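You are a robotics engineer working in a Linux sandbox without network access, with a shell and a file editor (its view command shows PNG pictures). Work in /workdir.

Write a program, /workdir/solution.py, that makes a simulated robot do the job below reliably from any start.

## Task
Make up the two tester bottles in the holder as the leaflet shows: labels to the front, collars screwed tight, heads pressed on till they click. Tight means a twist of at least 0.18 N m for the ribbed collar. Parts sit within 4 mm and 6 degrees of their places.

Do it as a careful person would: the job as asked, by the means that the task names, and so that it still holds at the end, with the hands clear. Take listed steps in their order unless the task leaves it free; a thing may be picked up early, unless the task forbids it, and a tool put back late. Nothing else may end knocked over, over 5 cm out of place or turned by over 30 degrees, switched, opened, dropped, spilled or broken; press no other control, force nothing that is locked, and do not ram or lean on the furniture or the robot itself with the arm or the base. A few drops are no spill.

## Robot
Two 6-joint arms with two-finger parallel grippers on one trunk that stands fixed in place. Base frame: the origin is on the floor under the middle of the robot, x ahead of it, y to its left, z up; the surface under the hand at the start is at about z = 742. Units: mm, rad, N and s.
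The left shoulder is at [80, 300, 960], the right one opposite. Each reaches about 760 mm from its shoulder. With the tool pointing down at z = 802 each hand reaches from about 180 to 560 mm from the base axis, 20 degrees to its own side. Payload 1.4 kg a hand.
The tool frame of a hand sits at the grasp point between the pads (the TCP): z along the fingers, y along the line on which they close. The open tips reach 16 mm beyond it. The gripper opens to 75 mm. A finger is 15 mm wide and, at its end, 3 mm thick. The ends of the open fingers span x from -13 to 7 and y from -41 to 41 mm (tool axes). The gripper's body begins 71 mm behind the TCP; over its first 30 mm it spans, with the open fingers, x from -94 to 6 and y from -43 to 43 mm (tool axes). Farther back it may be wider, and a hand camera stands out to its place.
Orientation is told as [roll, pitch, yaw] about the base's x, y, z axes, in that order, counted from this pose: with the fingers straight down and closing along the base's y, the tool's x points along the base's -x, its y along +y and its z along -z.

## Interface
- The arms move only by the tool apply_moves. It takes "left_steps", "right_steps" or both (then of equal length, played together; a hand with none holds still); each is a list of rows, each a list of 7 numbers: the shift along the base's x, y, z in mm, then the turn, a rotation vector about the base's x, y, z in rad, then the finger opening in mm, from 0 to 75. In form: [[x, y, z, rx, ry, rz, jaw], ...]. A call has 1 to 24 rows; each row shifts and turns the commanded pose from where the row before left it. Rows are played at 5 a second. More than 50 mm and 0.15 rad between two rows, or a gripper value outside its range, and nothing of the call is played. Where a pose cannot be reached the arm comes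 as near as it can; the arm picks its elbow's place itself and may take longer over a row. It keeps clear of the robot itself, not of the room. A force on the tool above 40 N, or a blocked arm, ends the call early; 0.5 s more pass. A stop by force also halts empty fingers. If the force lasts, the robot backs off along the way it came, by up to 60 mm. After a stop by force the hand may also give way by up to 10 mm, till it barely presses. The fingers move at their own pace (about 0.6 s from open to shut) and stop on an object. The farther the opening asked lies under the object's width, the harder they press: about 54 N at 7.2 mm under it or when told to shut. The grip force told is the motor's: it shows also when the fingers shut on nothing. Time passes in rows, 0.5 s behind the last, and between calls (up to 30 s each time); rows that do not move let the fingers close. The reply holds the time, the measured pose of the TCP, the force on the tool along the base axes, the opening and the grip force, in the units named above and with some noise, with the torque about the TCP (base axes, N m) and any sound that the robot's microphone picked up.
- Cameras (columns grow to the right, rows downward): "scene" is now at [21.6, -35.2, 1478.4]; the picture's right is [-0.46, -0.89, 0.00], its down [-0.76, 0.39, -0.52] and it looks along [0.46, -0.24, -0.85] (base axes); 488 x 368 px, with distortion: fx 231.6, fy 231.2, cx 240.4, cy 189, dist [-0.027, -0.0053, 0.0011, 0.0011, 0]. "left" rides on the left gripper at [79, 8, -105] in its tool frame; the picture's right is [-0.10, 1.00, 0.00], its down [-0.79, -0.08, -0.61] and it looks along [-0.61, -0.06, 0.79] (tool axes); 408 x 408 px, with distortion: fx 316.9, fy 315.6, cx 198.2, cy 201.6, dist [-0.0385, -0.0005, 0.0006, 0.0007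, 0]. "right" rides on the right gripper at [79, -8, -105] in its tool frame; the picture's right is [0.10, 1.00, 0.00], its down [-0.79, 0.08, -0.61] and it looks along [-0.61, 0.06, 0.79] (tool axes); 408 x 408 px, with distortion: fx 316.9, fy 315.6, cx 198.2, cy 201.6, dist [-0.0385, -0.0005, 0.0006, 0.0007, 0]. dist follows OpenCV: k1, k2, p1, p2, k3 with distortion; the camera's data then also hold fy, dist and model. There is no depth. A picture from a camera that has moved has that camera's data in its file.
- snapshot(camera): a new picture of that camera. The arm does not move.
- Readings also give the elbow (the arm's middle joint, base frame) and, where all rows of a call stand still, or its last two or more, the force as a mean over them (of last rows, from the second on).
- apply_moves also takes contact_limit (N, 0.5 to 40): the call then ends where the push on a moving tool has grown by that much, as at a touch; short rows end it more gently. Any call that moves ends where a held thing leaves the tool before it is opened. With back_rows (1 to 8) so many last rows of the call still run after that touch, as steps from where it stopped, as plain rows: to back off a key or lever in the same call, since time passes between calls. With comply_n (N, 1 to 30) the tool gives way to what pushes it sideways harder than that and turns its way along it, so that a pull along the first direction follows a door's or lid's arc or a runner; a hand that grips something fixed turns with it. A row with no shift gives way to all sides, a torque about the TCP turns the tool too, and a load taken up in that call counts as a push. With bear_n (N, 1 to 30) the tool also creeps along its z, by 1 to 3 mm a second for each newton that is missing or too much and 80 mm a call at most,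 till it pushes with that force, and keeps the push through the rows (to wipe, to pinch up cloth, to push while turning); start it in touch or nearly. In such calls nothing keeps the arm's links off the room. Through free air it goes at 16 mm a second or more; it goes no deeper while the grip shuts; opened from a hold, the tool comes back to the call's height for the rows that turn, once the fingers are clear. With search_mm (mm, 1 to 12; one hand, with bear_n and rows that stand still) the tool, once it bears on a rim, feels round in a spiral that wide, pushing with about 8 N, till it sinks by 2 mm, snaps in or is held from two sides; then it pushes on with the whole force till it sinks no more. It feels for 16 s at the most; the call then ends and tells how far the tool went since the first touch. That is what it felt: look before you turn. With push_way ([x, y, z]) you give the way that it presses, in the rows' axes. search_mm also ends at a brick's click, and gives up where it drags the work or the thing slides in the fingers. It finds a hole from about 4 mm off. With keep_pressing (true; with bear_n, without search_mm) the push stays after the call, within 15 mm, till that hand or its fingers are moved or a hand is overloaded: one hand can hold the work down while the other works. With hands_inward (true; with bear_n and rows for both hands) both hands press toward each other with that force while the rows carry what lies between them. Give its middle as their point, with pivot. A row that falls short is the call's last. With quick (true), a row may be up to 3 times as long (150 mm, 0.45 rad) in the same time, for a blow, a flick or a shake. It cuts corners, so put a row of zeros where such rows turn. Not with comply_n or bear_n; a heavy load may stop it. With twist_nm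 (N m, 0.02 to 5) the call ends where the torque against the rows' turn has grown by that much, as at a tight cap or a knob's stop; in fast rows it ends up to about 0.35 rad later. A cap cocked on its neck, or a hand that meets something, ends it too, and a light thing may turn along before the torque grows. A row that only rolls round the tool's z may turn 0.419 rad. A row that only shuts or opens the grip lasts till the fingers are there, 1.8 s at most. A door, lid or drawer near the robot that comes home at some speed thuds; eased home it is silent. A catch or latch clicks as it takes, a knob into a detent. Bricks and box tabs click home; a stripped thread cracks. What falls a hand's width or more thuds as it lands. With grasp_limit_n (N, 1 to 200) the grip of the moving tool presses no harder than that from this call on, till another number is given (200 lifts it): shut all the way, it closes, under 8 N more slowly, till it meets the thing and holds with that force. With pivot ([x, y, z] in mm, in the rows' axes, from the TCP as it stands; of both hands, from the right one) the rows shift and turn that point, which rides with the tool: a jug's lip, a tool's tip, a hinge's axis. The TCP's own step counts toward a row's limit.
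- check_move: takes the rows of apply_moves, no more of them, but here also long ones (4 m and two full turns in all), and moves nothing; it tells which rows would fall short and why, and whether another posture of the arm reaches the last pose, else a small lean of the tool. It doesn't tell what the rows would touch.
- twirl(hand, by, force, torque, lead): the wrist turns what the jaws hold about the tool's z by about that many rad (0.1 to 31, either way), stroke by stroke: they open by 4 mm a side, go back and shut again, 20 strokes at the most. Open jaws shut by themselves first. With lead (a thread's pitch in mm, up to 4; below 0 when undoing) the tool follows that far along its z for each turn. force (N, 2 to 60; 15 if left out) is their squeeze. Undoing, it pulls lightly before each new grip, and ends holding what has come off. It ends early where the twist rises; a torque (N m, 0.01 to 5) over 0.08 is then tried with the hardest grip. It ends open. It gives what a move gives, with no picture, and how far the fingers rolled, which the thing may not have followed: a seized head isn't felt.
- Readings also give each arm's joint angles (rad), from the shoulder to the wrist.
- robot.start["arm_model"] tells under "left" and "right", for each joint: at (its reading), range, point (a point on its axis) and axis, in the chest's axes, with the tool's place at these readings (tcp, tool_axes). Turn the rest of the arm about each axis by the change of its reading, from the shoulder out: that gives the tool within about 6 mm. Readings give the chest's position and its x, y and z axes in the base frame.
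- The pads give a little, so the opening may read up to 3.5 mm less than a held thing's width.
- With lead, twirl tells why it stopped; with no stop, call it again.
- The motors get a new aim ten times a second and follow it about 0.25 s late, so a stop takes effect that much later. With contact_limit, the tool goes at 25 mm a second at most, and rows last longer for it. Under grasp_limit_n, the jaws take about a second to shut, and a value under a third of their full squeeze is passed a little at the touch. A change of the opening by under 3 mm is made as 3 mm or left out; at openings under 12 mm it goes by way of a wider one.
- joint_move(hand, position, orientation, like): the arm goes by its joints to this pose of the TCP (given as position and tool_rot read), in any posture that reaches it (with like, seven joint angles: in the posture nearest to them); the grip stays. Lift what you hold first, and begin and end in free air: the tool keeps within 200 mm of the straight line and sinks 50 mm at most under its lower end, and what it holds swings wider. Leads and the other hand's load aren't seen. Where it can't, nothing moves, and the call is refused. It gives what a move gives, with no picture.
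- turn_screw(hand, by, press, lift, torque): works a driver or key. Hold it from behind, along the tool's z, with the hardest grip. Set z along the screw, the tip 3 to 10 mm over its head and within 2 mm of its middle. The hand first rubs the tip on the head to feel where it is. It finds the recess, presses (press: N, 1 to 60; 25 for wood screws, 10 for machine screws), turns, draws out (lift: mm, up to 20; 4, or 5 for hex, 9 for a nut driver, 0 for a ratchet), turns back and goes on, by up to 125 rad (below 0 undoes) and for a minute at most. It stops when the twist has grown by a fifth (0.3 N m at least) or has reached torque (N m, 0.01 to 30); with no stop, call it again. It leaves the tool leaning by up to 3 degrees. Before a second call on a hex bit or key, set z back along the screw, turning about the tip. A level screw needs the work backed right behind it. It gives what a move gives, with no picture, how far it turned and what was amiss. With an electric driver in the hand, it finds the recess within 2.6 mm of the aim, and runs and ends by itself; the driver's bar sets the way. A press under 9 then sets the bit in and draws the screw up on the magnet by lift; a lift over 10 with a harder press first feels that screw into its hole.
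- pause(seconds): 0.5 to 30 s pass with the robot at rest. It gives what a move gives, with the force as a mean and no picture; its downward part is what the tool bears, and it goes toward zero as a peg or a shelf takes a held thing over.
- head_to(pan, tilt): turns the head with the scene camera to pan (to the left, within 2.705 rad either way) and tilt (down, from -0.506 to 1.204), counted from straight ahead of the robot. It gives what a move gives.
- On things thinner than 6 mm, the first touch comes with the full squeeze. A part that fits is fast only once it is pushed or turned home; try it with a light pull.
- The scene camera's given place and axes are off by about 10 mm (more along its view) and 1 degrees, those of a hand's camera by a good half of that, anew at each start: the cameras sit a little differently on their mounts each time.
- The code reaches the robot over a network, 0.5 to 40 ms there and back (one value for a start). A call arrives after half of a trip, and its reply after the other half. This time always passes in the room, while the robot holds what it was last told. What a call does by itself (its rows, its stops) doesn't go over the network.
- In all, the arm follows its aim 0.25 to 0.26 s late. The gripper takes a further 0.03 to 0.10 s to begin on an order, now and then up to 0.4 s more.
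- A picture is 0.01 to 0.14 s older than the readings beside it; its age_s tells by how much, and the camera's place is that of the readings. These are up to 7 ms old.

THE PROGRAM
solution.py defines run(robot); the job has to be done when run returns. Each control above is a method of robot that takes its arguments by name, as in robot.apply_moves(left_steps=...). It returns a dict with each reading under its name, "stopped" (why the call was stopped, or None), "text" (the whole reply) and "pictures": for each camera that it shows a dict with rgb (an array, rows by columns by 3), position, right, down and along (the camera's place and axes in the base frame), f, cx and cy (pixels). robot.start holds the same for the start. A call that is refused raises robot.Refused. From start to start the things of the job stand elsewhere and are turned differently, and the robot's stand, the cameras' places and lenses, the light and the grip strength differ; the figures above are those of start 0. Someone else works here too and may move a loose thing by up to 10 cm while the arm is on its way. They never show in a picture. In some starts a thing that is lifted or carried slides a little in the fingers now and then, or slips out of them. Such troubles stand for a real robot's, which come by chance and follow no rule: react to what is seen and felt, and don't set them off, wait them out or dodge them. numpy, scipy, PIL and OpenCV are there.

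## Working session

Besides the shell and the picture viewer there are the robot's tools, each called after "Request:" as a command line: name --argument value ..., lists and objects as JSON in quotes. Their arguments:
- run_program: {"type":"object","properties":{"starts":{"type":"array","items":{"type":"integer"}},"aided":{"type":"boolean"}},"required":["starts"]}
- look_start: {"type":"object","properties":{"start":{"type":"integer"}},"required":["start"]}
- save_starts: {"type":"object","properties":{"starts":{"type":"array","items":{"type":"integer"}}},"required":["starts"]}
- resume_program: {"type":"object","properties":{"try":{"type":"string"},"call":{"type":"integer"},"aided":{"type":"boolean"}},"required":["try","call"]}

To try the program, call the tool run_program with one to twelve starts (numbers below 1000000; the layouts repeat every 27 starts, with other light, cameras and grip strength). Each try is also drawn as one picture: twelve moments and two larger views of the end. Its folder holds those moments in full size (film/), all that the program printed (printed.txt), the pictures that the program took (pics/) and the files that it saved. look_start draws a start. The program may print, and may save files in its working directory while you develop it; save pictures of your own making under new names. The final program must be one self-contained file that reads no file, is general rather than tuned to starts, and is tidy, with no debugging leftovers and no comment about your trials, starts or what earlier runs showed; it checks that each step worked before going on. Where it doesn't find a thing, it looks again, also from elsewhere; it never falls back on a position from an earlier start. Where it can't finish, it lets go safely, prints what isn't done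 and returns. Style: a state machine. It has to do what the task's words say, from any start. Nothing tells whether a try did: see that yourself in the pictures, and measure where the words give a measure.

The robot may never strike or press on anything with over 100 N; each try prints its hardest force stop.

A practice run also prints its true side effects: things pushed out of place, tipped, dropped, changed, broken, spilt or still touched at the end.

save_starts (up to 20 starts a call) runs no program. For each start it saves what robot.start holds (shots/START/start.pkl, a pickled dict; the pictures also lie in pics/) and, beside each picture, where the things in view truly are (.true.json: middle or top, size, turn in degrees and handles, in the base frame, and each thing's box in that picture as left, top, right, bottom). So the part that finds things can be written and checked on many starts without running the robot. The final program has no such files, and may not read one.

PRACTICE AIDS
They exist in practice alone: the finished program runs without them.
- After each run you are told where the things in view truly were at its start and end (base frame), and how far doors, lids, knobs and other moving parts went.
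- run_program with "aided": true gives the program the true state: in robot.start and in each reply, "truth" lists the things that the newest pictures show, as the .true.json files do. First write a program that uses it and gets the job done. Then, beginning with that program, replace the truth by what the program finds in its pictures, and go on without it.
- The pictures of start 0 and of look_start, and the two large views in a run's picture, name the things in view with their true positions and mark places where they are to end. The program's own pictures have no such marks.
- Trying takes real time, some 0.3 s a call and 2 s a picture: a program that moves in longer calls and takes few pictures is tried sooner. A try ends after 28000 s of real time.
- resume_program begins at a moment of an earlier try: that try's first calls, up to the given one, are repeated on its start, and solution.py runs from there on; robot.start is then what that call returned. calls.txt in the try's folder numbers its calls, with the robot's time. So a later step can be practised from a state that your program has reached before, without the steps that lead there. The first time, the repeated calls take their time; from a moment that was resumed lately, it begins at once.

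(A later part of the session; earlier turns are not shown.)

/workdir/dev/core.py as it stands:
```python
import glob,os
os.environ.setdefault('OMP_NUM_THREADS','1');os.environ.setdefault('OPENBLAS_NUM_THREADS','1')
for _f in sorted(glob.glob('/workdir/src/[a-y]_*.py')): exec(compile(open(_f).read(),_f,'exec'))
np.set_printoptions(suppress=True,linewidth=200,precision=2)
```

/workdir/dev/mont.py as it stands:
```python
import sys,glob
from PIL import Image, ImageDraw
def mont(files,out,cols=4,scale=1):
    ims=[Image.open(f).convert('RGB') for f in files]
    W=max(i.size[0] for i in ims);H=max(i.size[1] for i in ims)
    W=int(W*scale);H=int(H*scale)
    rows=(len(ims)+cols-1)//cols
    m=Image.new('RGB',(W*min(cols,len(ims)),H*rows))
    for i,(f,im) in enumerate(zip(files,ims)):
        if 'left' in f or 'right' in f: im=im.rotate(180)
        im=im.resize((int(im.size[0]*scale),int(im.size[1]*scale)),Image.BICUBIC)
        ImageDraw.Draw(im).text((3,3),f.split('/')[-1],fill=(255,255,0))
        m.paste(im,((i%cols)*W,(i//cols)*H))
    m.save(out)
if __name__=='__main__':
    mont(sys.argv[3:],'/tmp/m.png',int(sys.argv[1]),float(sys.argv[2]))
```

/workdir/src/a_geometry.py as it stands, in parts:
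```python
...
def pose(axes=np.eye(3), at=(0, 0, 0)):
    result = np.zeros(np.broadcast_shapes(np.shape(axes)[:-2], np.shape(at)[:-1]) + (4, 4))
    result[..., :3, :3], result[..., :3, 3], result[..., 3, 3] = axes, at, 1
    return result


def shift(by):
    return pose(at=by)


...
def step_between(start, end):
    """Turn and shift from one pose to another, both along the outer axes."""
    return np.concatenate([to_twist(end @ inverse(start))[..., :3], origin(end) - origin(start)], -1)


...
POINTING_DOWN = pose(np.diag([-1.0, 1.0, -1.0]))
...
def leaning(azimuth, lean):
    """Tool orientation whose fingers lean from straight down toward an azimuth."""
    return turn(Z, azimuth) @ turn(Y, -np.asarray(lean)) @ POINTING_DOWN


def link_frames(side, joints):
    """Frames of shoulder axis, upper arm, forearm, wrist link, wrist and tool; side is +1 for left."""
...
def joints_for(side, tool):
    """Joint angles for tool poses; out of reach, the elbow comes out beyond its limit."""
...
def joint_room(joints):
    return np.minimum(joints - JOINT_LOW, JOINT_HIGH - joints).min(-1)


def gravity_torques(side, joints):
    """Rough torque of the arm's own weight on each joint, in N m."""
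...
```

View /workdir/start0/pics/000_scene.png

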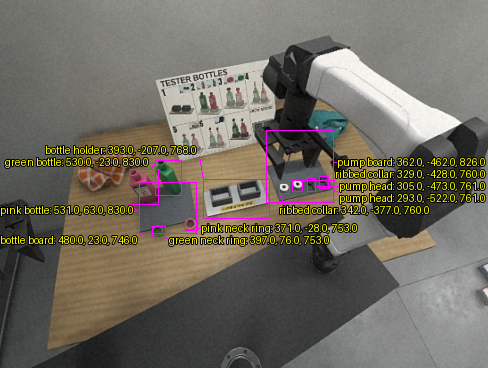

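```bash
cd /workdir; python3 dev/mont.py 3 1.0 shots/{1,2,4,5,7,8,10,11,12}/pics/000_scene.png; cat tab.py; python3 tab.py | head -60; cat shots/3/pics/000_scene.true.json | head -c 2500
```

```text
import json,glob,numpy as np,pickle
for s in list(range(30))+[54,55]:
    L=json.load(open(f'shots/{s}/pics/000_scene.true.json'))['things']
    h=[t for t in L if t['name']=='pump board']
    if not h: print(s,'no pump board',[t['name'] for t in L]); continue
    h=h[0]
    a=np.radians(h['yaw']+90);R=np.array([[np.cos(a),np.sin(a)],[-np.sin(a),np.cos(a)]])
    c=np.array(h['centre'][:2])-R.T@[30,-255]
    d=pickle.load(open(f'shots/{s}/start.pkl','rb'))
    print(s,'H',c.round(),h['foot_top_z'][0],h['yaw']+90,'L',np.round(d['left_position']),'R',np.round(d['right_position']),d['pictures']['scene']['f'],d['pictures']['left']['f'])
    o=''
    for t in sorted(L,key=lambda t:t['name']):
        if t is h or 'yaw' not in t: continue
        p=R@(np.array(t['centre'][:2])-c)
        n=''.join(w[0:2] for w in t['name'].split())
        o+=f" {n}({p[0]:.0f},{p[1]:.0f},{t['centre'][2]-h['foot_top_z'][0]:.0f}|{(t['yaw']-h['yaw']+180)%360-180:.0f}"+(f"/{t['tilt']}" if t['tilt'] else '')+")"
    print('   ',o)
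0 H [ 395. -207.] 742.0 -14.0 L [ 307.  299. 1031.] R [ 254. -300. 1030.] 231.6 316.9
     bobo(27,244,4|0) boho(-2,-0,26|0) grbo(87,212,88|131) grneri(-66,275,11|5/16) pibo(67,295,88|0) pineri(-66,168,11|-144/15) pu(78,-220,113|0) pu(78,-290,113|0) puhe(-23,-279,19|0) puhe(-22,-330,19|0) rico(-10,-177,18|0) rico(-10,-230,18|0)
1 H [467.  -3.] 747.0 -12.0 L [ 309.  301. 1033.] R [ 246. -474. 1034.] 250.3 316.9
     bobo(39,242,4|-5) boho(0,0,26|0) grbo(74,189,88|-5) grneri(-49,255,12|15/19) pibo(83,288,88|-5) pineri(10,227,14|121) pu(79,-219,113|0) pu(78,-290,113|0) puhe(-22,-278,19|0) puhe(-23,-329,19|0) rico(-11,-144,16|81/29) rico(-9,-229,18|0)
2 H [427. -94.] 738.0 -10.0 L [ 308.  300. 1026.] R [ 299. -316. 1026.] 262.8 316.9
     bobo(24,230,4|3) boho(0,-0,26|0) grbo(67,182,88|3) grneri(-42,242,14|25) pibo(78,315,88|-74) pineri(-46,165,14|-63) pu(78,-220,113|0) pu(78,-290,113|0) puhe(-1,-293,17|178/19) puhe(-24,-329,19|0) rico(-10,-177,18|0) rico(-10,-230,18|0)
3 H [445. -88.] 749.0 0.0 L [400. 300. 885.] R [ 399. -301.  884.] 258.3 316.9
     bobo(28,237,4|0) boho(-2,5,26|1) grbo(68,187,88|0) grneri(12,247,14|-114) pibo(68,287,88|0) pineri(-30,181,14|89) pu(78,-220,113|0) puhe(-23,-278,19|0) puhe(-24,-328,19|0) rico(-10,-176,18|0) rico(-10,-228,18|0) tele(306,72,132|0)
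4 H [437.  63.] 742.0 -2.0 L [ 246.  482. 1028.] R [ 399. -300.  884.] 266.6 316.9
     bobo(22,245,4|5) boho(1,0,26|0) grbo(74,172,88|-6) grneri(145,317,6|82) pibo(57,298,88|5) pineri(-1,320,14|79) pu(79,-219,112|0) pu(78,-289,112|0) puhe(-22,-279,19|0) puhe(-22,-329,19|0) rico(9,-152,18|-49) rico(-10,-228,18|0)
5 H [ 421. -175.] 748.0 -9.0 L [398. 301. 885.] R [ 399. -299.  884.] 256.5 316.9
     bobo(27,245,4|0) boho(-1,0,26|0) grbo(67,195,88|0) pibo(66,295,88|0) pineri(-61,279,12|-113/20) pu(78,-220,113|0) pu(78,-290,113|0) puhe(-23,-280,19|0) puhe(-22,-329,19|0) rico(-11,-177,18|0) rico(-11,-229,18|0) tele(325,-68,133|7)
6 H [480. -51.] 745.0 -14.0 L [ 307.  300. 1032.] R [ 226. -491. 1031.] 265.3 316.9
     bobo(18,235,4|-2) grbo(57,183,88|-2) grneri(-66,302,12|178/23) pibo(60,283,88|-2) pineri(8,244,14|-4) pu(78,-219,113|0) pu(78,-289,113|0) puhe(-23,-279,19|0) puhe(-23,-329,19|0) rico(-21,-181,18|175) rico(-10,-229,18|0)
7 H [ 399. -197.] 734.0 -14.0 L [ 306.  300. 1022.] R [ 280. -422. 1022.] 273.3 316.9
     bobo(40,247,4|-6) boho(-1,0,26|0) grbo(74,193,88|-6) grneri(-37,315,13|122/25) pibo(85,293,88|-6) pineri(-1,180,14|30) pu(78,-220,113|0) pu(78,-290,113|0) puhe(-9,-281,19|21) puhe(-23,-329,19|0) rico(-10,-177,18|0) rico(-10,-229,18|0)
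8 H [458. -90.] 740.0 -4.0 L [ 308.  300. 1028.] R [ 293. -264. 1028.] 211.4 316.9
     bobo(15,246,4|2) boho(-7,0,26|2) grbo(70,194,88|18) grneri(-68,260,13|8/27) pibo(53,297,88|2) pineri(-68,188,12|-92/22) pu(78,-220,112|0) puhe(-22,-279,19|0) puhe(-23,-329,19|0) rico(4,-175,18|118) rico(-10,-229,18|0)
9 H [467.  39.] 744.0 -2.0 L [ 262.  458. 1031.] R [ 258. -463. 1030.] 260.4 316.9
     bobo(34,245,4|0) grbo(53,190,88|110) grneri(15,320,14|8) pibo(74,295,88|0) pineri(143,168,6|-41) pu(78,-220,113|0) pu(77,-290,113|0) puhe(-23,-278,19|0) puhe(-23,-328,19|0) rico(10,-168,18|-67) rico(-10,-228,18|0)
10 H [415. 180.] 743.0 15.0 L [ 200.  519. 1032.] R [ 400. -301.  884.] 213.3 316.9
     bobo(18,244,4|-4) grbo(54,191,88|-4) grneri(-5,288,14|-31) pibo(73,281,88|-87) pineri(141,204,6|-63) pu(79,-220,113|0) pu(79,-290,113|0) puhe(-23,-278,19|0) puhe(-23,-329,19|0) rico(-9,-177,18|0) rico(-10,-229,18|0)
11 H [455. -30.] 733.0 6.0 L [ 283.  430. 1019.] R [ 233. -490. 1021.] 254.7 316.9
     bobo(23,260,4|0) grbo(51,182,88|132) pibo(46,259,88|63) pineri(-44,180,14|54) pu(78,-221,112|0) pu(79,-290,112|0) puhe(-23,-280,19|0) puhe(16,-328,19|145) rico(-9,-177,18|0) rico(-10,-230,18|0)
12 H [420. 118.] 736.0 17.0 L [ 311.  243. 1024.] R [ 400. -300.  884.] 227.5 316.9
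     bobo(103,240,4|-15) boho(33,2,26|-6) grbo(128,181,88|-15) grneri(10,247,11|88/17) pibo(176,306,88|-22) pineri(83,224,14|-22) pu(78,-220,113|0) pu(78,-290,113|0) puhe(-23,-278,19|0) puhe(-23,-329,19|0) rico(9,-168,18|161) rico(-10,-228,18|0)
13 H [434.  24.] 733.0 10.0 L [ 262.   78. 1021.] R [ 260. -466. 1021.] 238.2 316.9
     bobo(22,244,4|-4) boho(-1,0,26|0) grbo(58,191,88|-4) grneri(-14,311,14|41) pibo(78,274,88|-1) pineri(-6,235,14|59) pu(78,-220,113|0) pu(79,-290,113|0) puhe(-23,-279,19|0) puhe(-23,-329,19|0) rico(-10,-177,18|0) rico(-10,-230,18|0)
14 H [431.  56.] 738.0 9.0 L [ 251.  469. 1025.] R [ 267. -451. 1023.] 245.6 316.9
     bobo(33,244,4|7) grbo(79,199,88|7) grneri(-19,320,14|-20) pibo(86,290,88|-88) pineri(20,195,14|-142) pu(79,-220,112|0) pu(78,-291,112|0) puhe(0,-271,19|-4) puhe(-23,-329,19|0) rico(-9,-177,18|0) rico(-9,-229,18|0)
15 H [ 501. -124.] 746.0 -6.0 L [ 307.  300. 1033.] R [ 205. -516. 1033.] 244.1 316.9
     bobo(35,239,4|-7) grbo(69,186,88|-7) grneri(-66,291,6|152) pibo(66,303,88|-55) pineri(-22,235,14|72) pu(78,-220,113|0) pu(78,-290,113|0) puhe(-23,-280,19|0) puhe(-23,-329,19|0) rico(-24,-153,18|-72) rico(-10,-229,18|0)
16 H [ 413. -117.] 739.0 -11.0 L [ 308.  300. 1028.] R [ 289. -269. 1028.] 250.7 316.9
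     bobo(34,245,4|0) boho(2,0,26|0) grbo(59,176,88|94) grneri(-56,315,11|157/17) pibo(74,294,88|0) pineri(-7,205,14|0) pu(78,-220,113|0) pu(79,-290,113|0) puhe(-22,-278,19|0) puhe(-23,-328,19|0) rico(-9,-177,18|0) rico(-10,-229,18|0)
17 H [454. -90.] 736.0 2.0 L [ 308.  299. 1025.] R [ 289. -269. 1024.] 269.8 316.9
     bobo(47,248,4|-2) boho(9,4,26|-2) grbo(95,173,88|8) grneri(155,293,6|-4) pibo(87,296,88|-2) pineri(-50,225,11|-102/14) pu(78,-220,113|0) pu(78,-290,113|0) puhe(-23,-279,19|0) puhe(-23,-329,19|0) rico(-10,-177,18|0) rico(-10,-229,18|0)
18 H [520.  20.] 746.0 -3.0 L [399. 302. 885.] R [ 399. -301.  885.] 216.4 316.9
     bobo(30,247,4|-2) boho(1,-0,26|0) grbo(68,196,88|-2) grneri(-8,331,14|-170) pibo(71,296,88|-2) pineri(4,178,14|150) pu(78,-220,113|0) pu(78,-291,113|0) puhe(-23,-279,19|0) puhe(-23,-329,19|0) rico(-26,-144,16|86/28) rico(-28,-211,18|-86)
19 no pump board ['green bottle', 'green neck ring', 'pump', 'pink bottle', 'pink neck ring', 'pump', 'ribbed collar', 'pump head', 'ribbed collar', 'pump head', 'bottle board']
20 H [439. -40.] 740.0 -10.0 L [ 307.  299. 1029.] R [ 312. -241. 1029.] 220.7 316.9
     bobo(30,258,4|3) boho(1,-0,26|0) grbo(72,196,88|-31) grneri(-38,308,14|-20) pibo(84,306,88|-59) pineri(-45,200,14|-74) pu(78,-220,113|0) pu(78,-290,113|0) puhe(-24,-279,19|0) puhe(-24,-329,19|0) rico(-10,-177,18|0) rico(-10,-229,18|0)
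21 H [433.  99.] 747.0 3.0 L [399. 299. 885.] R [ 399. -301.  884.] 227.1 316.9
     bobo(31,246,4|0) boho(0,-0,26|0) grbo(71,195,88|0) grneri(6,303,14|54) pibo(78,334,88|-33) pineri(-5,175,14|148) pu(78,-219,113|0) pu(78,-290,113|0) puhe(-23,-278,19|0) puhe(-23,-328,19|0) rico(-10,-177,18|0) rico(-10,-229,18|0) tele(347,66,133|0)
22 H [ 474. -123.] 742.0 -13.0 L [ 308.  299. 1030.] R [ 321. -229. 1030.] 244.1 316.9
     bobo(28,244,4|0) boho(-1,-0,26|0) grbo(49,189,88|-93) grneri(-59,289,12|173/22) pibo(52,279,88|-120) pineri(-48,232,14|-94) pu(77,-220,113|0) pu(78,-290,113|0) puhe(-23,-280,19|0) puhe(-23,-330,19|0) rico(-16,-145,16|-35/29) rico(-11,-230,18|0)
23 H [437. 118.] 731.0 13.0 L [ 308.  247. 1020.] R [ 399. -300.  884.] 224.6 316.9
     bobo(22,238,4|-7) boho(2,-0,26|0) grbo(55,183,88|-7) grneri(-41,335,12|147/21) pibo(59,323,88|-164) pineri(52,244,14|81) pu(78,-220,113|0) pu(77,-290,113|0) puhe(-23,-279,19|0) puhe(-23,-329,19|0) rico(-9,-176,18|0) rico(-10,-228,18|0)
24 no pump board ['green bottle', 'green neck ring', 'pump', 'pink bottle', 'pink neck ring', 'pump', 'ribbed collar', 'pump head', 'ribbed collar', 'pump head', 'bottle board', 'bottle holder']
25 H [512.  35.] 744.0 1.0 L [ 260.  460. 1030.] R [ 399. -300.  884.] 261.2 316.9
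     bobo(7,245,4|-8) boho(1,-0,26|0) grbo(26,190,88|92) grneri(-5,324,14|-167) pibo(54,290,88|-8) pineri(-54,207,14|115) pu(79,-221,112|0) pu(78,-291,112|0) puhe(-22,-279,19|0) puhe(-23,-329,19|0) rico(-10,-177,18|0) rico(-10,-229,18|0)
26 H [ 437. -125.] 750.0 -14.0 L [400. 300. 885.] R [ 234. -606.  885.] 211.6 316.9
     bobo(30,245,4|0) boho(0,0,26|0) grbo(70,195,88|0) grneri(-63,283,10|-173/15) pibo(72,309,88|71) pineri(-32,218,14|-67) pu(78,-219,112|0) pu(78,-289,112|0) puhe(-24,-279,19|0) puhe(-21,-350,19|165) rico(-30,-161,18|105) rico(-10,-229,18|0)
27 H [ 395. -207.] 735.0 -14.0 L [ 307.  299. 1023.] R [ 271. -287. 1023.] 216.2 316.9
     bobo(27,244,4|0) boho(-2,-0,26|0) grbo(87,212,88|131) grneri(-66,275,10|5/16) pibo(67,295,88|0) pineri(-66,168,10|-144/15) pu(78,-220,112|0) pu(78,-290,112|0) puhe(-23,-279,19|0) puhe(-22,-330,19|0) rico(-10,-177,18|0) rico(-10,-230,18|0)
28 H [467.  -3.] 743.0 -12.0 L [ 274.  445. 1029.] R [ 294. -161. 1032.] 215.5 316.9
     boho(0,0,26|0) grbo(74,189,88|-5) grneri(-49,255,12|15/19) pibo(83,288,88|-5) pineri(10,227,14|121) pu(79,-219,113|0) puhe(-22,-278,19|0) puhe(-23,-329,19|0) rico(-11,-144,17|81/29) rico(-9,-229,18|0)
29 H [427. -94.] 747.0 -10.0 L [ 308.  300. 1033.] R [ 200. -515. 1034.] 223.6 316.9
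     bobo(24,230,4|3) grbo(67,182,88|3) grneri(-42,242,14|25) pibo(78,315,88|-74) pineri(-46,165,14|-63) pu(78,-220,113|0) pu(78,-290,113|0) puhe(-1,-293,17|178/19) puhe(-24,-329,19|0) rico(-10,-177,18|0) rico(-10,-230,18|0)
54 H [ 395. -207.] 746.0 -14.0 L [ 307.  300. 1033.] R [ 272. -286. 1034.] 239.2 316.9
     bobo(27,244,4|0) boho(-1,-1,26|0) grbo(87,212,88|131) grneri(-66,275,10|5/16) pibo(67,295,88|0) pineri(-66,168,10|-144/15) pu(78,-220,112|0) pu(78,-290,112|0) puhe(-23,-279,19|0) puhe(-22,-330,19|0) rico(-10,-177,18|0) rico(-10,-230,18|0)
{"time_s": 0.0, "things": [{"name": "green bottle", "centre": [513.0, 99.0, 837.0], "size": [56.0, 38.0, 160.0], "yaw": -90.0, "tilt": 0, "foot_top_z": [757.0, 917.0], "box": [183, 150, 208, 190]}, {"name": "green neck ring", "centre": [457.0, 159.0, 763.0], "size": [37.0, 35.0, 12.0], "yaw": 156.0, "tilt": 0, "foot_top_z": [757.0, 769.0], "box": [174, 194, 186, 206]}, {"name": "pump", "centre": [523.0, -308.0, 862.0], "size": [23.0, 23.0, 186.0], "yaw": -90.0, "tilt": 0, "foot_top_z": [769.0, 955.0]}, {"name": "pink bottle", "centre": [513.0, 199.0, 837.0], "size": [56.0, 38.0, 160.0], "yaw": -90.0, "tilt": 0, "foot_top_z": [757.0, 917.0], "box": [149, 151, 177, 192]}, {"name": "pink neck ring", "centre": [415.0, 93.0, 763.0], "size": [37.0, 35.0, 12.0], "yaw": -1.0, "tilt": 0, "foot_top_z": [757.0, 769.0], "box": [194, 204, 207, 216]}, {"name": "ribbed collar", "centre": [435.0, -264.0, 767.0], "size": [32.0, 30.0, 20.0], "yaw": -90.0, "tilt": 0, "foot_top_z": [757.0, 777.0], "box": [310, 190, 322, 202]}, {"name": "pump head", "centre": [422.0, -366.0, 768.0], "size": [24.0, 50.0, 22.0], "yaw": -90.0, "tilt": 0, "foot_top_z": [757.0, 779.0], "box": [344, 189, 353, 204]}, {"name": "ribbed collar", "centre": [435.0, -316.0, 767.0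], "size": [32.0, 30.0, 20.0], "yaw": -90.0, "tilt": 0, "foot_top_z": [757.0, 777.0], "box": [326, 189, 339, 201]}, {"name": "pump head", "centre": [421.0, -416.0, 768.0], "size": [24.0, 50.0, 22.0], "yaw": -90.0, "tilt": 0, "foot_top_z": [757.0, 779.0], "box": [359, 188, 369, 203]}, {"name": "pump board", "centre": [475.0, -343.0, 833.0], "size": [210.0, 160.0, 168.0], "yaw": -90.0, "tilt": 0, "foot_top_z": [749.0, 917.0], "box": [299, 134, 376, 210]}, {"name": "bottle board", "centre": [473.0, 149.0, 753.0], "size": [190.0, 160.0, 8.0], "yaw": -90.0, "tilt": 0, "foot_top_z": [749.0, 757.0], "box": [151, 174, 214, 222]}, {"name": "bottle holder", "centre": [443.0, -83.0, 775.0], "size": [220.0, 100.0, 52.0], "yaw": -89.0, "tilt": 0, "foot_top_z": [749.0, 801.0], "box": [221, 181, 296, 218]}, {"name": "orange towel", "centre": [667.0, 377.0, 775.0], "corners": [[579.0, 423.0, 767.0], [664.0, 260.0, 765.0], [717.0, 260.0, 750.0], [714.0, 481.0, 769.0]], "top_z": 823.0, "own_corners": [[717.0, 260.0, 750.0], [622.0, 385.0, 752.0], [707.0, 418.0, 786.0], [704.0, 301.0, 791.0]], "lies_open": 0.17, "box": [101, 133, 159, 170]}, {"name": "teal t-shirt", "centre": [704.0, -541.0, 777.0], "corners": [[587.0, -496.0, 756.0], [702.0, -641.0,
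```

View /tmp/m.png

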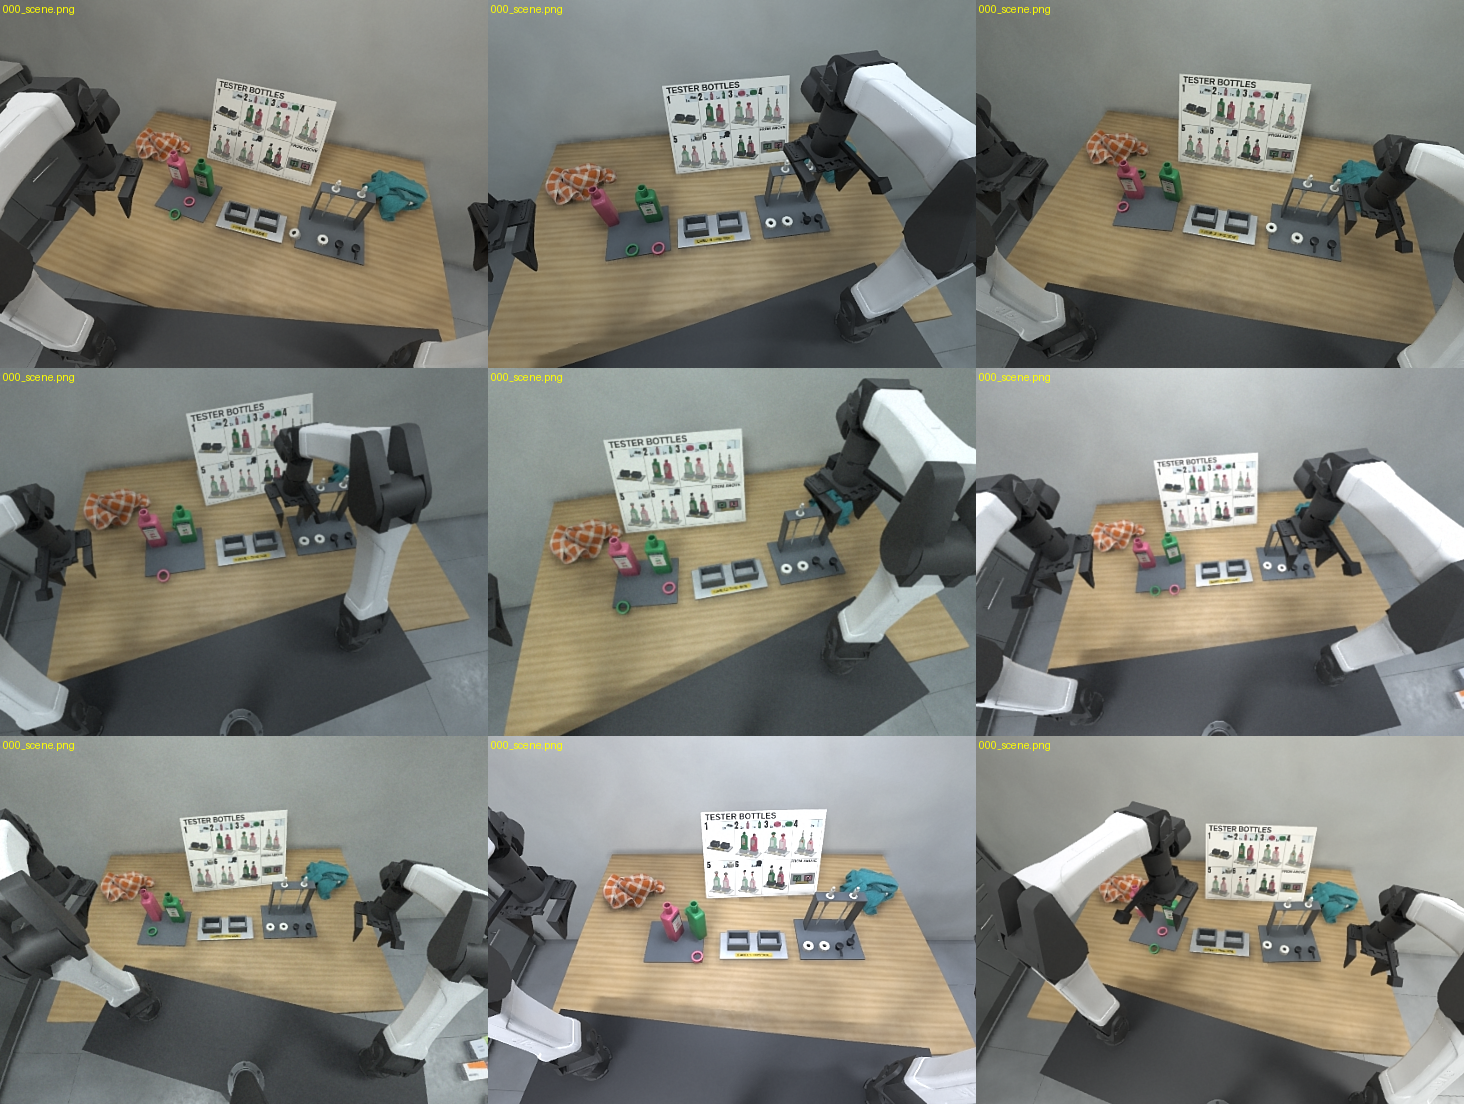

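```bash
cd /workdir; cat > dev/e4.py <<'EOF'
import pickle
def run(robot):
    rng=np.random.default_rng(1)
    S={'left':1,'right':-1}
    def rp(r,h): return pose(Rotation.from_euler("xyz", r[h + "_tool_rot"]).as_matrix(), r[h + "_position"]) @ POINTING_DOWN
    cmd={h:rp(robot.start,h) for h in S}
    log=[]
    def go(Q,tag,hold=0,rate=0.1,**kw):
        n=int(max(1,max(np.ceil(np.abs(Q[h]-joints_for(S[h],cmd[h])).sum()/rate) for h in S)))
        rows={}
        for h in S:
            P=link_frames(S[h],np.linspace(joints_for(S[h],cmd[h]),Q[h],n+1))[-1]
            st=step_between(P[:-1],P[1:])
            rows[h]=[[*map(float,s[3:]),*map(float,s[:3]),75.] for s in st]+[[0,0,0,0,0,0,75.]]*hold
            cmd[h]=P[-1]
        for i in range(0,n+hold,24):
            r=robot.apply_moves(left_steps=rows['left'][i:i+24],right_steps=rows['right'][i:i+24],**kw)
        log.append((tag,{h:Q[h].copy() for h in S},{k:v for k,v in r.items() if k!='pictures'}))
        return r
    Q={h:joints_for(S[h],cmd[h]) for h in S}
    go(Q,'still',2)
    Q={h:joints_for(S[h],shift([330,S[h]*330,1010])@leaning(0,0.3)) for h in S}
    go(Q,'up')
    for k in range(14):
        while True:
            Q={h:joints_for(S[h],shift([rng.uniform(330,600),S[h]*rng.uniform(200,450),rng.uniform(1030,1120)])@leaning(rng.uniform(-.6,.6),rng.uniform(.2,.8))) for h in S}
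            if all(joint_room(q)>.15 for q in Q.values()): break
        go(Q,'big')
        go(Q,'wait',3)
        for j in range(8):
            a=rng.choice([.002,.005,.015])
            Q={h:Q[h]+rng.normal(size=6)*a for h in S}
            r=go(Q,'small',hold=1)
    print(r['text'])
    print(robot.check_move(left_steps=[[0,0,5,0,0,0,75]]))
    print(robot.check_move(left_steps=[[0,0,900,0,0,0,75]]))
    pickle.dump((robot.start,log),open('log.pkl','wb'))
EOF
cat src/a_geometry.py dev/e4.py > solution.py
```

```text
(no output)
```

Request:
run_program --starts '[9,6,14]'

```text
start 9: the program ran to its end; ended at 216 s after 153 calls; force stops 0; side effects: none; picture: runs/007_start9/film.png
truly, at the start (base frame, mm): green bottle middle [527.0, 227.0, 832.0], turned 18.0 degrees; green neck ring middle [493.0, 358.0, 758.0], turned -84.0 degrees; pump middle [537.0, -184.0, 857.0], turned -92.0 degrees; pink bottle middle [551.0, 331.0, 832.0], turned -92.0 degrees; pink neck ring middle [616.0, 202.0, 750.0], turned -133.0 degrees; pump middle [534.0, -254.0, 857.0], turned -92.0 degrees; ribbed collar middle [471.0, -129.0, 762.0], turned -159.0 degrees; pump head middle [434.0, -238.0, 763.0], turned -92.0 degrees; ribbed collar middle [449.0, -189.0, 762.0], turned -92.0 degrees; pump head middle [432.0, -288.0, 763.0], turned -92.0 degrees; bottle board middle [509.0, 283.0, 748.0], turned -92.0 degrees; pump board middle [488.0, -217.0, 828.0], turned -92.0 degrees
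truly, at the end (base frame, mm): green bottle middle [527.0, 227.0, 832.0], turned 18.0 degrees; green neck ring middle [493.0, 358.0, 758.0], turned -84.0 degrees; pump middle [537.0, -184.0, 857.0], turned -92.0 degrees; pink bottle middle [551.0, 331.0, 832.0], turned -92.0 degrees; pink neck ring middle [616.0, 202.0, 750.0], turned -133.0 degrees; pump middle [534.0, -254.0, 857.0], turned -92.0 degrees; ribbed collar middle [471.0, -129.0, 762.0], turned -159.0 degrees; pump head middle [434.0, -238.0, 763.0], turned -92.0 degrees; ribbed collar middle [449.0, -189.0, 762.0], turned -92.0 degrees; pump head middle [432.0, -288.0, 763.0], turned -92.0 degrees; bottle board middle [509.0, 283.0, 748.0], turned -92.0 degrees; pump board middle [488.0, -217.0, 828.0], turned -92.0 degrees; bottle holder middle [468.0, 39.0, 770.0], turned -92.0 degrees; tester leaflet middle [780.0, 93.0, 877.0], turned -87.0 degrees
clock: 216.1
left_position: [476.4, 215.9, 1065.5]
left_tool_rot: [0.012, -0.735, 0.052]
left_contact_force: [-3.1, 0.3, -1.6]
left_moment: [-0.02, 0.01, -0.01]
left_finger_gap: 75.0
left_finger_force: 0.1
left_joint angles: [0.262, 0.133, 0.0, 1.466, 0.836, 1.791, 0.236]
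left_elbow: [113.0, 285.9, 1222.1]
right_position: [386.4, -215.3, 1075.7]
right_tool_rot: [-0.023, -0.532, -0.227]
right_contact_force: [-0.8, -0.4, -0.6]
right_moment: [-0.02, 0.03, 0.01]
right_finger_gap: 75.0
right_finger_force: 0.1
right_joint angles: [0.337, 0.031, 0.0, 1.44, 1.218, 1.866, 0.501]
right_elbow: [87.0, -291.0, 1224.1]
left joints allow a turn about the tool's z of: [2.269, -1.745]
right joints allow a turn about the tool's z of: [1.571, -2.618]
chest position: [0.0, -0.0, 960.2]
chest axes: [[1.0, 0.0, 0.0], [0.0, 1.0, 0.0], [0.0, 0.0, 1.0]]
head pan, tilt: [-0.026, 1.094]
{'stopped': None, 'text': 'every row is in reach', 'every row is in reach': '', 'pictures': {}}
{'stopped': None, 'text': 'left hand would fall short: row 1 (row 1: joint 4 at its end (1 is at the shoulder); short by 783.0 mm and 0.0 rad; no clear posture reaches the last pose from here)', 'left hand would fall short': 'row 1 (row 1: joint 4 at its end (1 is at the shoulder); short by 783.0 mm and 0.0 rad; no clear posture reaches the last pose from here)', 'pictures': {}}

start 6: the program ran to its end; ended at 221 s after 153 calls; force stops 0; side effects: none; picture: runs/007_start6/film.png
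truly, at the start (base frame, mm): green bottle middle [579.0, 113.0, 833.0], turned -106.0 degrees; green neck ring middle [489.0, 258.0, 757.0], turned 74.0 degrees; pump middle [502.0, -283.0, 858.0], turned -104.0 degrees; pink bottle middle [606.0, 209.0, 833.0], turned -106.0 degrees; pink neck ring middle [546.0, 184.0, 759.0], turned -108.0 degrees; pump middle [485.0, -351.0, 858.0], turned -104.0 degrees; ribbed collar middle [415.0, -222.0, 763.0], turned 71.0 degrees; pump head middle [390.0, -317.0, 764.0], turned -104.0 degrees; ribbed collar middle [414.0, -271.0, 763.0], turned -104.0 degrees; pump head middle [378.0, -365.0, 764.0], turned -104.0 degrees; pump board middle [447.0, -306.0, 829.0], turned -104.0 degrees; bottle board middle [554.0, 172.0, 749.0], turned -106.0 degrees
truly, at the end (base frame, mm): green bottle middle [579.0, 113.0, 833.0], turned -106.0 degrees; green neck ring middle [489.0, 258.0, 757.0], turned 74.0 degrees; pump middle [502.0, -283.0, 858.0], turned -104.0 degrees; pink bottle middle [606.0, 209.0, 833.0], turned -106.0 degrees; pink neck ring middle [546.0, 184.0, 759.0], turned -108.0 degrees; pump middle [485.0, -351.0, 858.0], turned -104.0 degrees; ribbed collar middle [415.0, -222.0, 763.0], turned 71.0 degrees; pump head middle [390.0, -317.0, 764.0], turned -104.0 degrees; ribbed collar middle [414.0, -271.0, 763.0], turned -104.0 degrees; pump head middle [378.0, -365.0, 764.0], turned -104.0 degrees; pump board middle [447.0, -306.0, 829.0], turned -104.0 degrees; bottle board middle [554.0, 172.0, 749.0], turned -106.0 degrees; bottle holder middle [479.0, -51.0, 771.0], turned -104.0 degrees
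clock: 220.6
left_position: [475.2, 213.7, 1065.1]
left_tool_rot: [0.016, -0.733, 0.049]
left_contact_force: [1.7, -1.2, 1.3]
left_moment: [0.01, -0.02, 0.0]
left_finger_gap: 75.2
left_finger_force: 0.0
left_joint angles: [0.269, 0.131, 0.0, 1.47, 0.836, 1.796, 0.241]
left_elbow: [112.9, 285.0, 1221.9]
right_position: [386.2, -216.0, 1075.3]
right_tool_rot: [-0.028, -0.53, -0.222]
right_contact_force: [2.3, 0.0, 2.0]
right_moment: [0.0, -0.03, 0.0]
right_finger_gap: 75.2
right_finger_force: 0.0
right_joint angles: [0.337, 0.033, 0.0, 1.44, 1.22, 1.866, 0.497]
right_elbow: [87.0, -290.2, 1223.9]
left joints allow a turn about the tool's z of: [2.269, -1.745]
right joints allow a turn about the tool's z of: [1.571, -2.618]
chest position: [0.1, 0.1, 960.0]
chest axes: [[1.0, 0.0, 0.0], [0.0, 1.0, 0.0], [0.0, 0.0, 1.0]]
head pan, tilt: [-0.112, 1.072]
{'stopped': None, 'text': 'every row is in reach', 'every row is in reach': '', 'pictures': {}}
{'stopped': None, 'text': 'left hand would fall short: row 1 (row 1: joint 4 at its end (1 is at the shoulder); short by 783.0 mm and 0.0 rad; no clear posture reaches the last pose from here)', 'left hand would fall short': 'row 1 (row 1: joint 4 at its end (1 is at the shoulder); short by 783.0 mm and 0.0 rad; no clear posture reaches the last pose from here)', 'pictures': {}}

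start 14: the program ran to its end; ended at 223 s after 153 calls; force stops 0; side effects: none; picture: runs/007_start14/film.png
truly, at the start (base frame, mm): green bottle middle [478.0, 265.0, 826.0], turned -74.0 degrees; green neck ring middle [363.0, 369.0, 752.0], turned -101.0 degrees; pump middle [544.0, -149.0, 850.0], turned -81.0 degrees; pink bottle middle [471.0, 356.0, 826.0], turned -169.0 degrees; pink neck ring middle [421.0, 252.0, 752.0], turned 137.0 degrees; pump middle [554.0, -219.0, 850.0], turned -81.0 degrees; ribbed collar middle [450.0, -120.0, 756.0], turned -81.0 degrees; pump head middle [474.0, -211.0, 757.0], turned -85.0 degrees; ribbed collar middle [458.0, -171.0, 756.0], turned -81.0 degrees; pump head middle [460.0, -272.0, 757.0], turned -81.0 degrees; bottle board middle [426.0, 302.0, 742.0], turned -74.0 degrees; orange towel middle [600.0, 542.0, 764.0], its own corners [[664.0, 431.0, 739.0], [555.0, 544.0, 741.0], [635.0, 587.0, 775.0], [646.0, 470.0, 780.0]], 17% lying open; pump board middle [501.0, -191.0, 822.0], turned -81.0 degrees
truly, at the end (base frame, mm): green bottle middle [478.0, 265.0, 826.0], turned -74.0 degrees; green neck ring middle [363.0, 369.0, 752.0], turned -101.0 degrees; pump middle [544.0, -149.0, 850.0], turned -81.0 degrees; pink bottle middle [471.0, 356.0, 826.0], turned -169.0 degrees; pink neck ring middle [421.0, 252.0, 752.0], turned 137.0 degrees; pump middle [554.0, -219.0, 850.0], turned -81.0 degrees; ribbed collar middle [450.0, -120.0, 756.0], turned -81.0 degrees; pump head middle [474.0, -211.0, 757.0], turned -85.0 degrees; ribbed collar middle [458.0, -171.0, 756.0], turned -81.0 degrees; pump head middle [460.0, -272.0, 757.0], turned -81.0 degrees; bottle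 board middle [426.0, 302.0, 742.0], turned -74.0 degrees; pump board middle [501.0, -191.0, 822.0], turned -81.0 degrees; bottle holder middle [434.0, 57.0, 764.0], turned -81.0 degrees; tester leaflet middle [763.0, 20.0, 870.0], turned -76.0 degrees
clock: 222.5
left_position: [475.2, 214.1, 1065.1]
left_tool_rot: [0.014, -0.733, 0.053]
left_contact_force: [-0.7, -0.5, -0.5]
left_moment: [-0.04, 0.02, -0.06]
left_finger_gap: 75.0
left_finger_force: 0.1
left_joint angles: [0.267, 0.133, 0.0, 1.468, 0.838, 1.796, 0.243]
left_elbow: [113.0, 286.0, 1222.2]
right_position: [387.2, -215.7, 1076.3]
right_tool_rot: [-0.024, -0.53, -0.224]
right_contact_force: [-1.6, -0.2, -0.8]
right_moment: [-0.01, -0.02, 0.01]
right_finger_gap: 75.0
right_finger_force: 0.2
right_joint angles: [0.335, 0.038, 0.0, 1.429, 1.223, 1.862, 0.497]
right_elbow: [88.0, -290.1, 1223.9]
left joints allow a turn about the tool's z of: [2.269, -1.745]
right joints allow a turn about the tool's z of: [1.571, -2.618]
chest position: [0.1, 0.1, 959.9]
chest axes: [[1.0, 0.0, 0.0], [0.0, 1.0, 0.0], [0.0, 0.0, 1.0]]
head pan, tilt: [0.047, 1.089]
{'stopped': None, 'text': 'every row is in reach', 'every row is in reach': '', 'pictures': {}}
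{'stopped': None, 'text': 'left hand would fall short: row 1 (row 1: joint 4 at its end (1 is at the shoulder); short by 783.0 mm and 0.0 rad; no clear posture reaches the last pose from here)', 'left hand would fall short': 'row 1 (row 1: joint 4 at its end (1 is at the shoulder); short by 783.0 mm and 0.0 rad; no clear posture reaches the last pose from here)', 'pictures': {}}
```

```bash
cd /workdir/dev; cat > fr.py <<'EOF'
from core import *
import pickle
for run in ('007_start9','007_start6','007_start14'):
  st,log=pickle.load(open(f'../runs/{run}/log.pkl','rb'))
  for h,s in (('left',1),('right',-1)):
    C=np.array([l[1][h] for l in log]);tag=np.array([l[0] for l in log])
    R=np.array([joints_for(s,pose(Rotation.from_euler("xyz", l[2][h + "_tool_rot"]).as_matrix(), l[2][h + "_position"]) @ POINTING_DOWN) for l in log])
    J=np.array([np.delete(l[2][h+'_joint angles'],2) for l in log])
    E=(C-R)*1000;dR=np.diff(R,axis=0,prepend=R[:1])*1000;dC=np.diff(C,axis=0,prepend=C[:1])*1000
    if run=='007_start9' and s==1:
        print(log[5][2][h+'_joint angles'],log[5][2][h+'_tool_rot'],((J-R)*1000).mean(0),((J-R)*1000).std(0))
        for i in range(0,24): print(tag[i],dC[i].round(),dR[i].round(1),E[i].round(1))
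    o=[]
    for j in range(6):
        m=(np.abs(dR[:,j])>3)
        g=gravity_torques(s,R)[:,j]
        A=np.c_[np.sign(dR[m,j]),np.ones(m.sum()),g[m]-g[m].mean()]
        x=np.linalg.lstsq(A,E[m,j],rcond=None)[0]
        o.append([*x,(E[m,j]-A@x).std(),g.mean()])
    print(run,h);print(np.array(o).T[:4+(run=='007_start9')])
EOF
python3 fr.py
```

```text
[0.195, 0.412, 0.0, 1.054, 1.061, 2.082, 0.604] [0.002, -0.778, 0.572] [ 0.07 -1.81  3.   -0.95 -0.02 -0.02] [0.9  1.11 2.02 1.48 1.09 1.08]
still [0. 0. 0. 0. 0. 0.] [0. 0. 0. 0. 0. 0.] [0. 0. 0. 0. 0. 0.]
up [ 454. -194.  266. -366.  -41.  457.] [ 450.3 -187.4  259.9 -361.   -40.1  451.4] [ 3.5 -6.2  6.5 -5.2 -0.9  5.5]
big [ 301.  522. -736. -105.  540.  708.] [ 301.8  508.7 -718.8 -114.8  530.9  707.7] [  2.7   7.4 -10.9   4.5   8.3   5.9]
wait [0. 0. 0. 0. 0. 0.] [ 0.   0.2 -0.7  0.5  0.   0. ] [  2.7   7.2 -10.3   4.    8.3   5.9]
small [11. -6. -2. 10.  3.  3.] [ 10.3   1.5 -10.2  12.5   8.6  12.1] [ 3.   0.1 -2.   1.7  3.  -2.9]
small [-0. -5. -0.  0.  0. -3.] [ 0.1 -1.7 -6.3  6.7  3.6 -3.4] [ 2.5 -2.9  3.8 -4.5 -0.5 -2. ]
small [-5.  5. -0. -6. -2.  0.] [ -1.3  -3.4  16.5 -21.    0.6  -1.3] [ -1.5   5.1 -12.8  10.2  -2.6  -0.5]
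small [ 2. -3.  1.  2. -1. -2.] [-1.3 -3.8  2.2  1.  -0.7 -1.2] [  1.3   5.6 -14.5  11.7  -2.5  -0.9]
small [ 2.  0. -3. -2.  2.  1.] [  2.4   6.5 -16.4   5.5   3.3   2.3] [ 0.4 -0.5 -1.4  3.8 -4.  -1.9]
small [ -0.  -1.   5. -11.  -1.   0.] [ 0.7  0.8  4.9 -8.9 -0.6  0.3] [-0.7 -2.6 -1.   1.4 -4.1 -2. ]
small [ 1. -2. -3.  4. -0. -1.] [-0.3 -5.5  8.3 -5.2 -1.3 -1.4] [  0.3   1.2 -12.3  10.1  -3.1  -2. ]
small [  2.  -5.   3.   8.  -8. -12.] [ -0.4  -8.    2.    7.2 -11.3 -13.1] [  3.1   4.  -10.9  10.6   0.6  -1.3]
big [-580. -120.   44.  196. -574. -717.] [-579.1 -120.    47.3  197.2 -572.  -719.2] [  2.6   4.3 -13.9   9.9  -1.5   0.8]
wait [0. 0. 0. 0. 0. 0.] [ 0.3  1.9 -2.3  2.3  0.9  1. ] [  2.3   2.4 -11.6   7.5  -2.4  -0.1]
small [-9. -2. -1.  2. -0.  3.] [-6.6 -2.9 -4.2  5.   0.4 -0.4] [ 0.1  3.4 -8.5  4.2 -3.2  2.9]
small [  7.   2. -14.  43.  13. -17.] [  4.2  -0.4  -7.9  38.7   5.6 -12.6] [  3.3   6.2 -14.6   8.5   4.4  -1.6]
small [-14.   0.  -8.   6.   1.   3.] [-14.1   2.1 -12.1   9.3  -2.5  -4.5] [  3.8   4.3 -10.6   4.7   7.7   5.6]
small [-0. -6.  9. -5. -1.  3.] [ 0.8 -4.7 10.1 -4.   4.9  6.8] [  2.9   2.7 -11.3   3.8   1.4   1.3]
small [-1.  0. -1.  2. -1. -0.] [ 0.6 -3.4  2.2  0.3 -0.8 -1.2] [  1.6   6.2 -14.1   5.    1.5   2.2]
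small [  5.   6.  -6. -30.   6.   4.] [  4.9  11.1 -19.5 -23.7   4.5   0.6] [ 2.1  1.1 -0.6 -1.6  3.3  5.5]
small [-24.  27.  -9. -23.   9.  -5.] [-21.2  21.9   0.6 -25.9   9.5   1.8] [ -0.8   6.4 -10.2   1.2   3.   -1.7]
small [-1. -2.  0.  1. -0. -2.] [ -3.1   5.8 -10.3   2.6  -1.8  -0.8] [ 1.4 -1.2  0.2 -0.5  4.4 -2.6]
big [ 885. -591.  559. -109.  476.  637.] [ 880.4 -598.6  573.5 -119.   473.5  629. ] [  5.8   6.1 -14.6   9.9   6.9   5.4]
wait [0. 0. 0. 0. 0. 0.] [-1.2 -3.   4.3 -1.7 -0.8 -1.1] [  7.1   9.1 -18.9  11.6   7.6   6.4]
007_start9 left
[[ 0.48  0.01 -2.27  0.81  1.49  1.8 ]
 [ 3.03  0.3  -3.97  3.76  2.48  1.62]
 [ 0.   -0.15  5.5   1.1   0.1   0.  ]
 [ 2.31  5.41  9.43  6.44  3.17  3.16]
 [ 0.    7.26  5.52  0.71 -0.01  0.  ]]
007_start9 right
[[ -0.04   0.17  -2.17   1.11   1.62   1.93]
 [ -2.91   1.38  -5.1    4.82  -1.68   0.13]
 [  0.    -0.98  10.2  -12.93  -0.25   0.  ]
 [  2.98   3.71   6.     5.01   3.76   3.64]
 [  0.     6.24   5.47   0.67  -0.     0.  ]]
007_start6 left
[[ -0.22   0.39  -3.12  -0.14   1.78   1.72]
 [  1.4    3.21  -7.27   4.56   0.78   0.67]
 [  0.     0.91  13.98 -12.18   4.42   0.  ]
 [  2.87   4.41   6.77   5.73   3.32   3.15]]
007_start6 right
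[[-0.21  0.79 -1.49  0.57  1.19  1.33]
 [-2.7   3.01 -6.9   4.44  0.06  0.86]
 [ 0.   -0.79  3.1  -3.65  9.56  0.  ]
 [ 2.97  3.46  6.35  5.19  2.94  3.42]]
007_start14 left
[[ 0.36  0.88 -0.72  0.47  0.98  1.4 ]
 [ 0.29 -0.62 -1.62  1.12 -1.26 -0.3 ]
 [ 0.    0.37  1.5   1.55 -7.22  0.  ]
 [ 2.02  3.87  6.41  5.12  3.04  2.64]]
007_start14 right
[[ 0.13  0.94 -1.13  1.03  1.55  2.09]
 [-2.18  1.85 -5.69  4.39 -1.14  0.65]
 [ 0.   -1.    5.86 -8.53 -0.01  0.  ]
 [ 2.05  3.36  6.54  4.94  2.61  2.95]]
```

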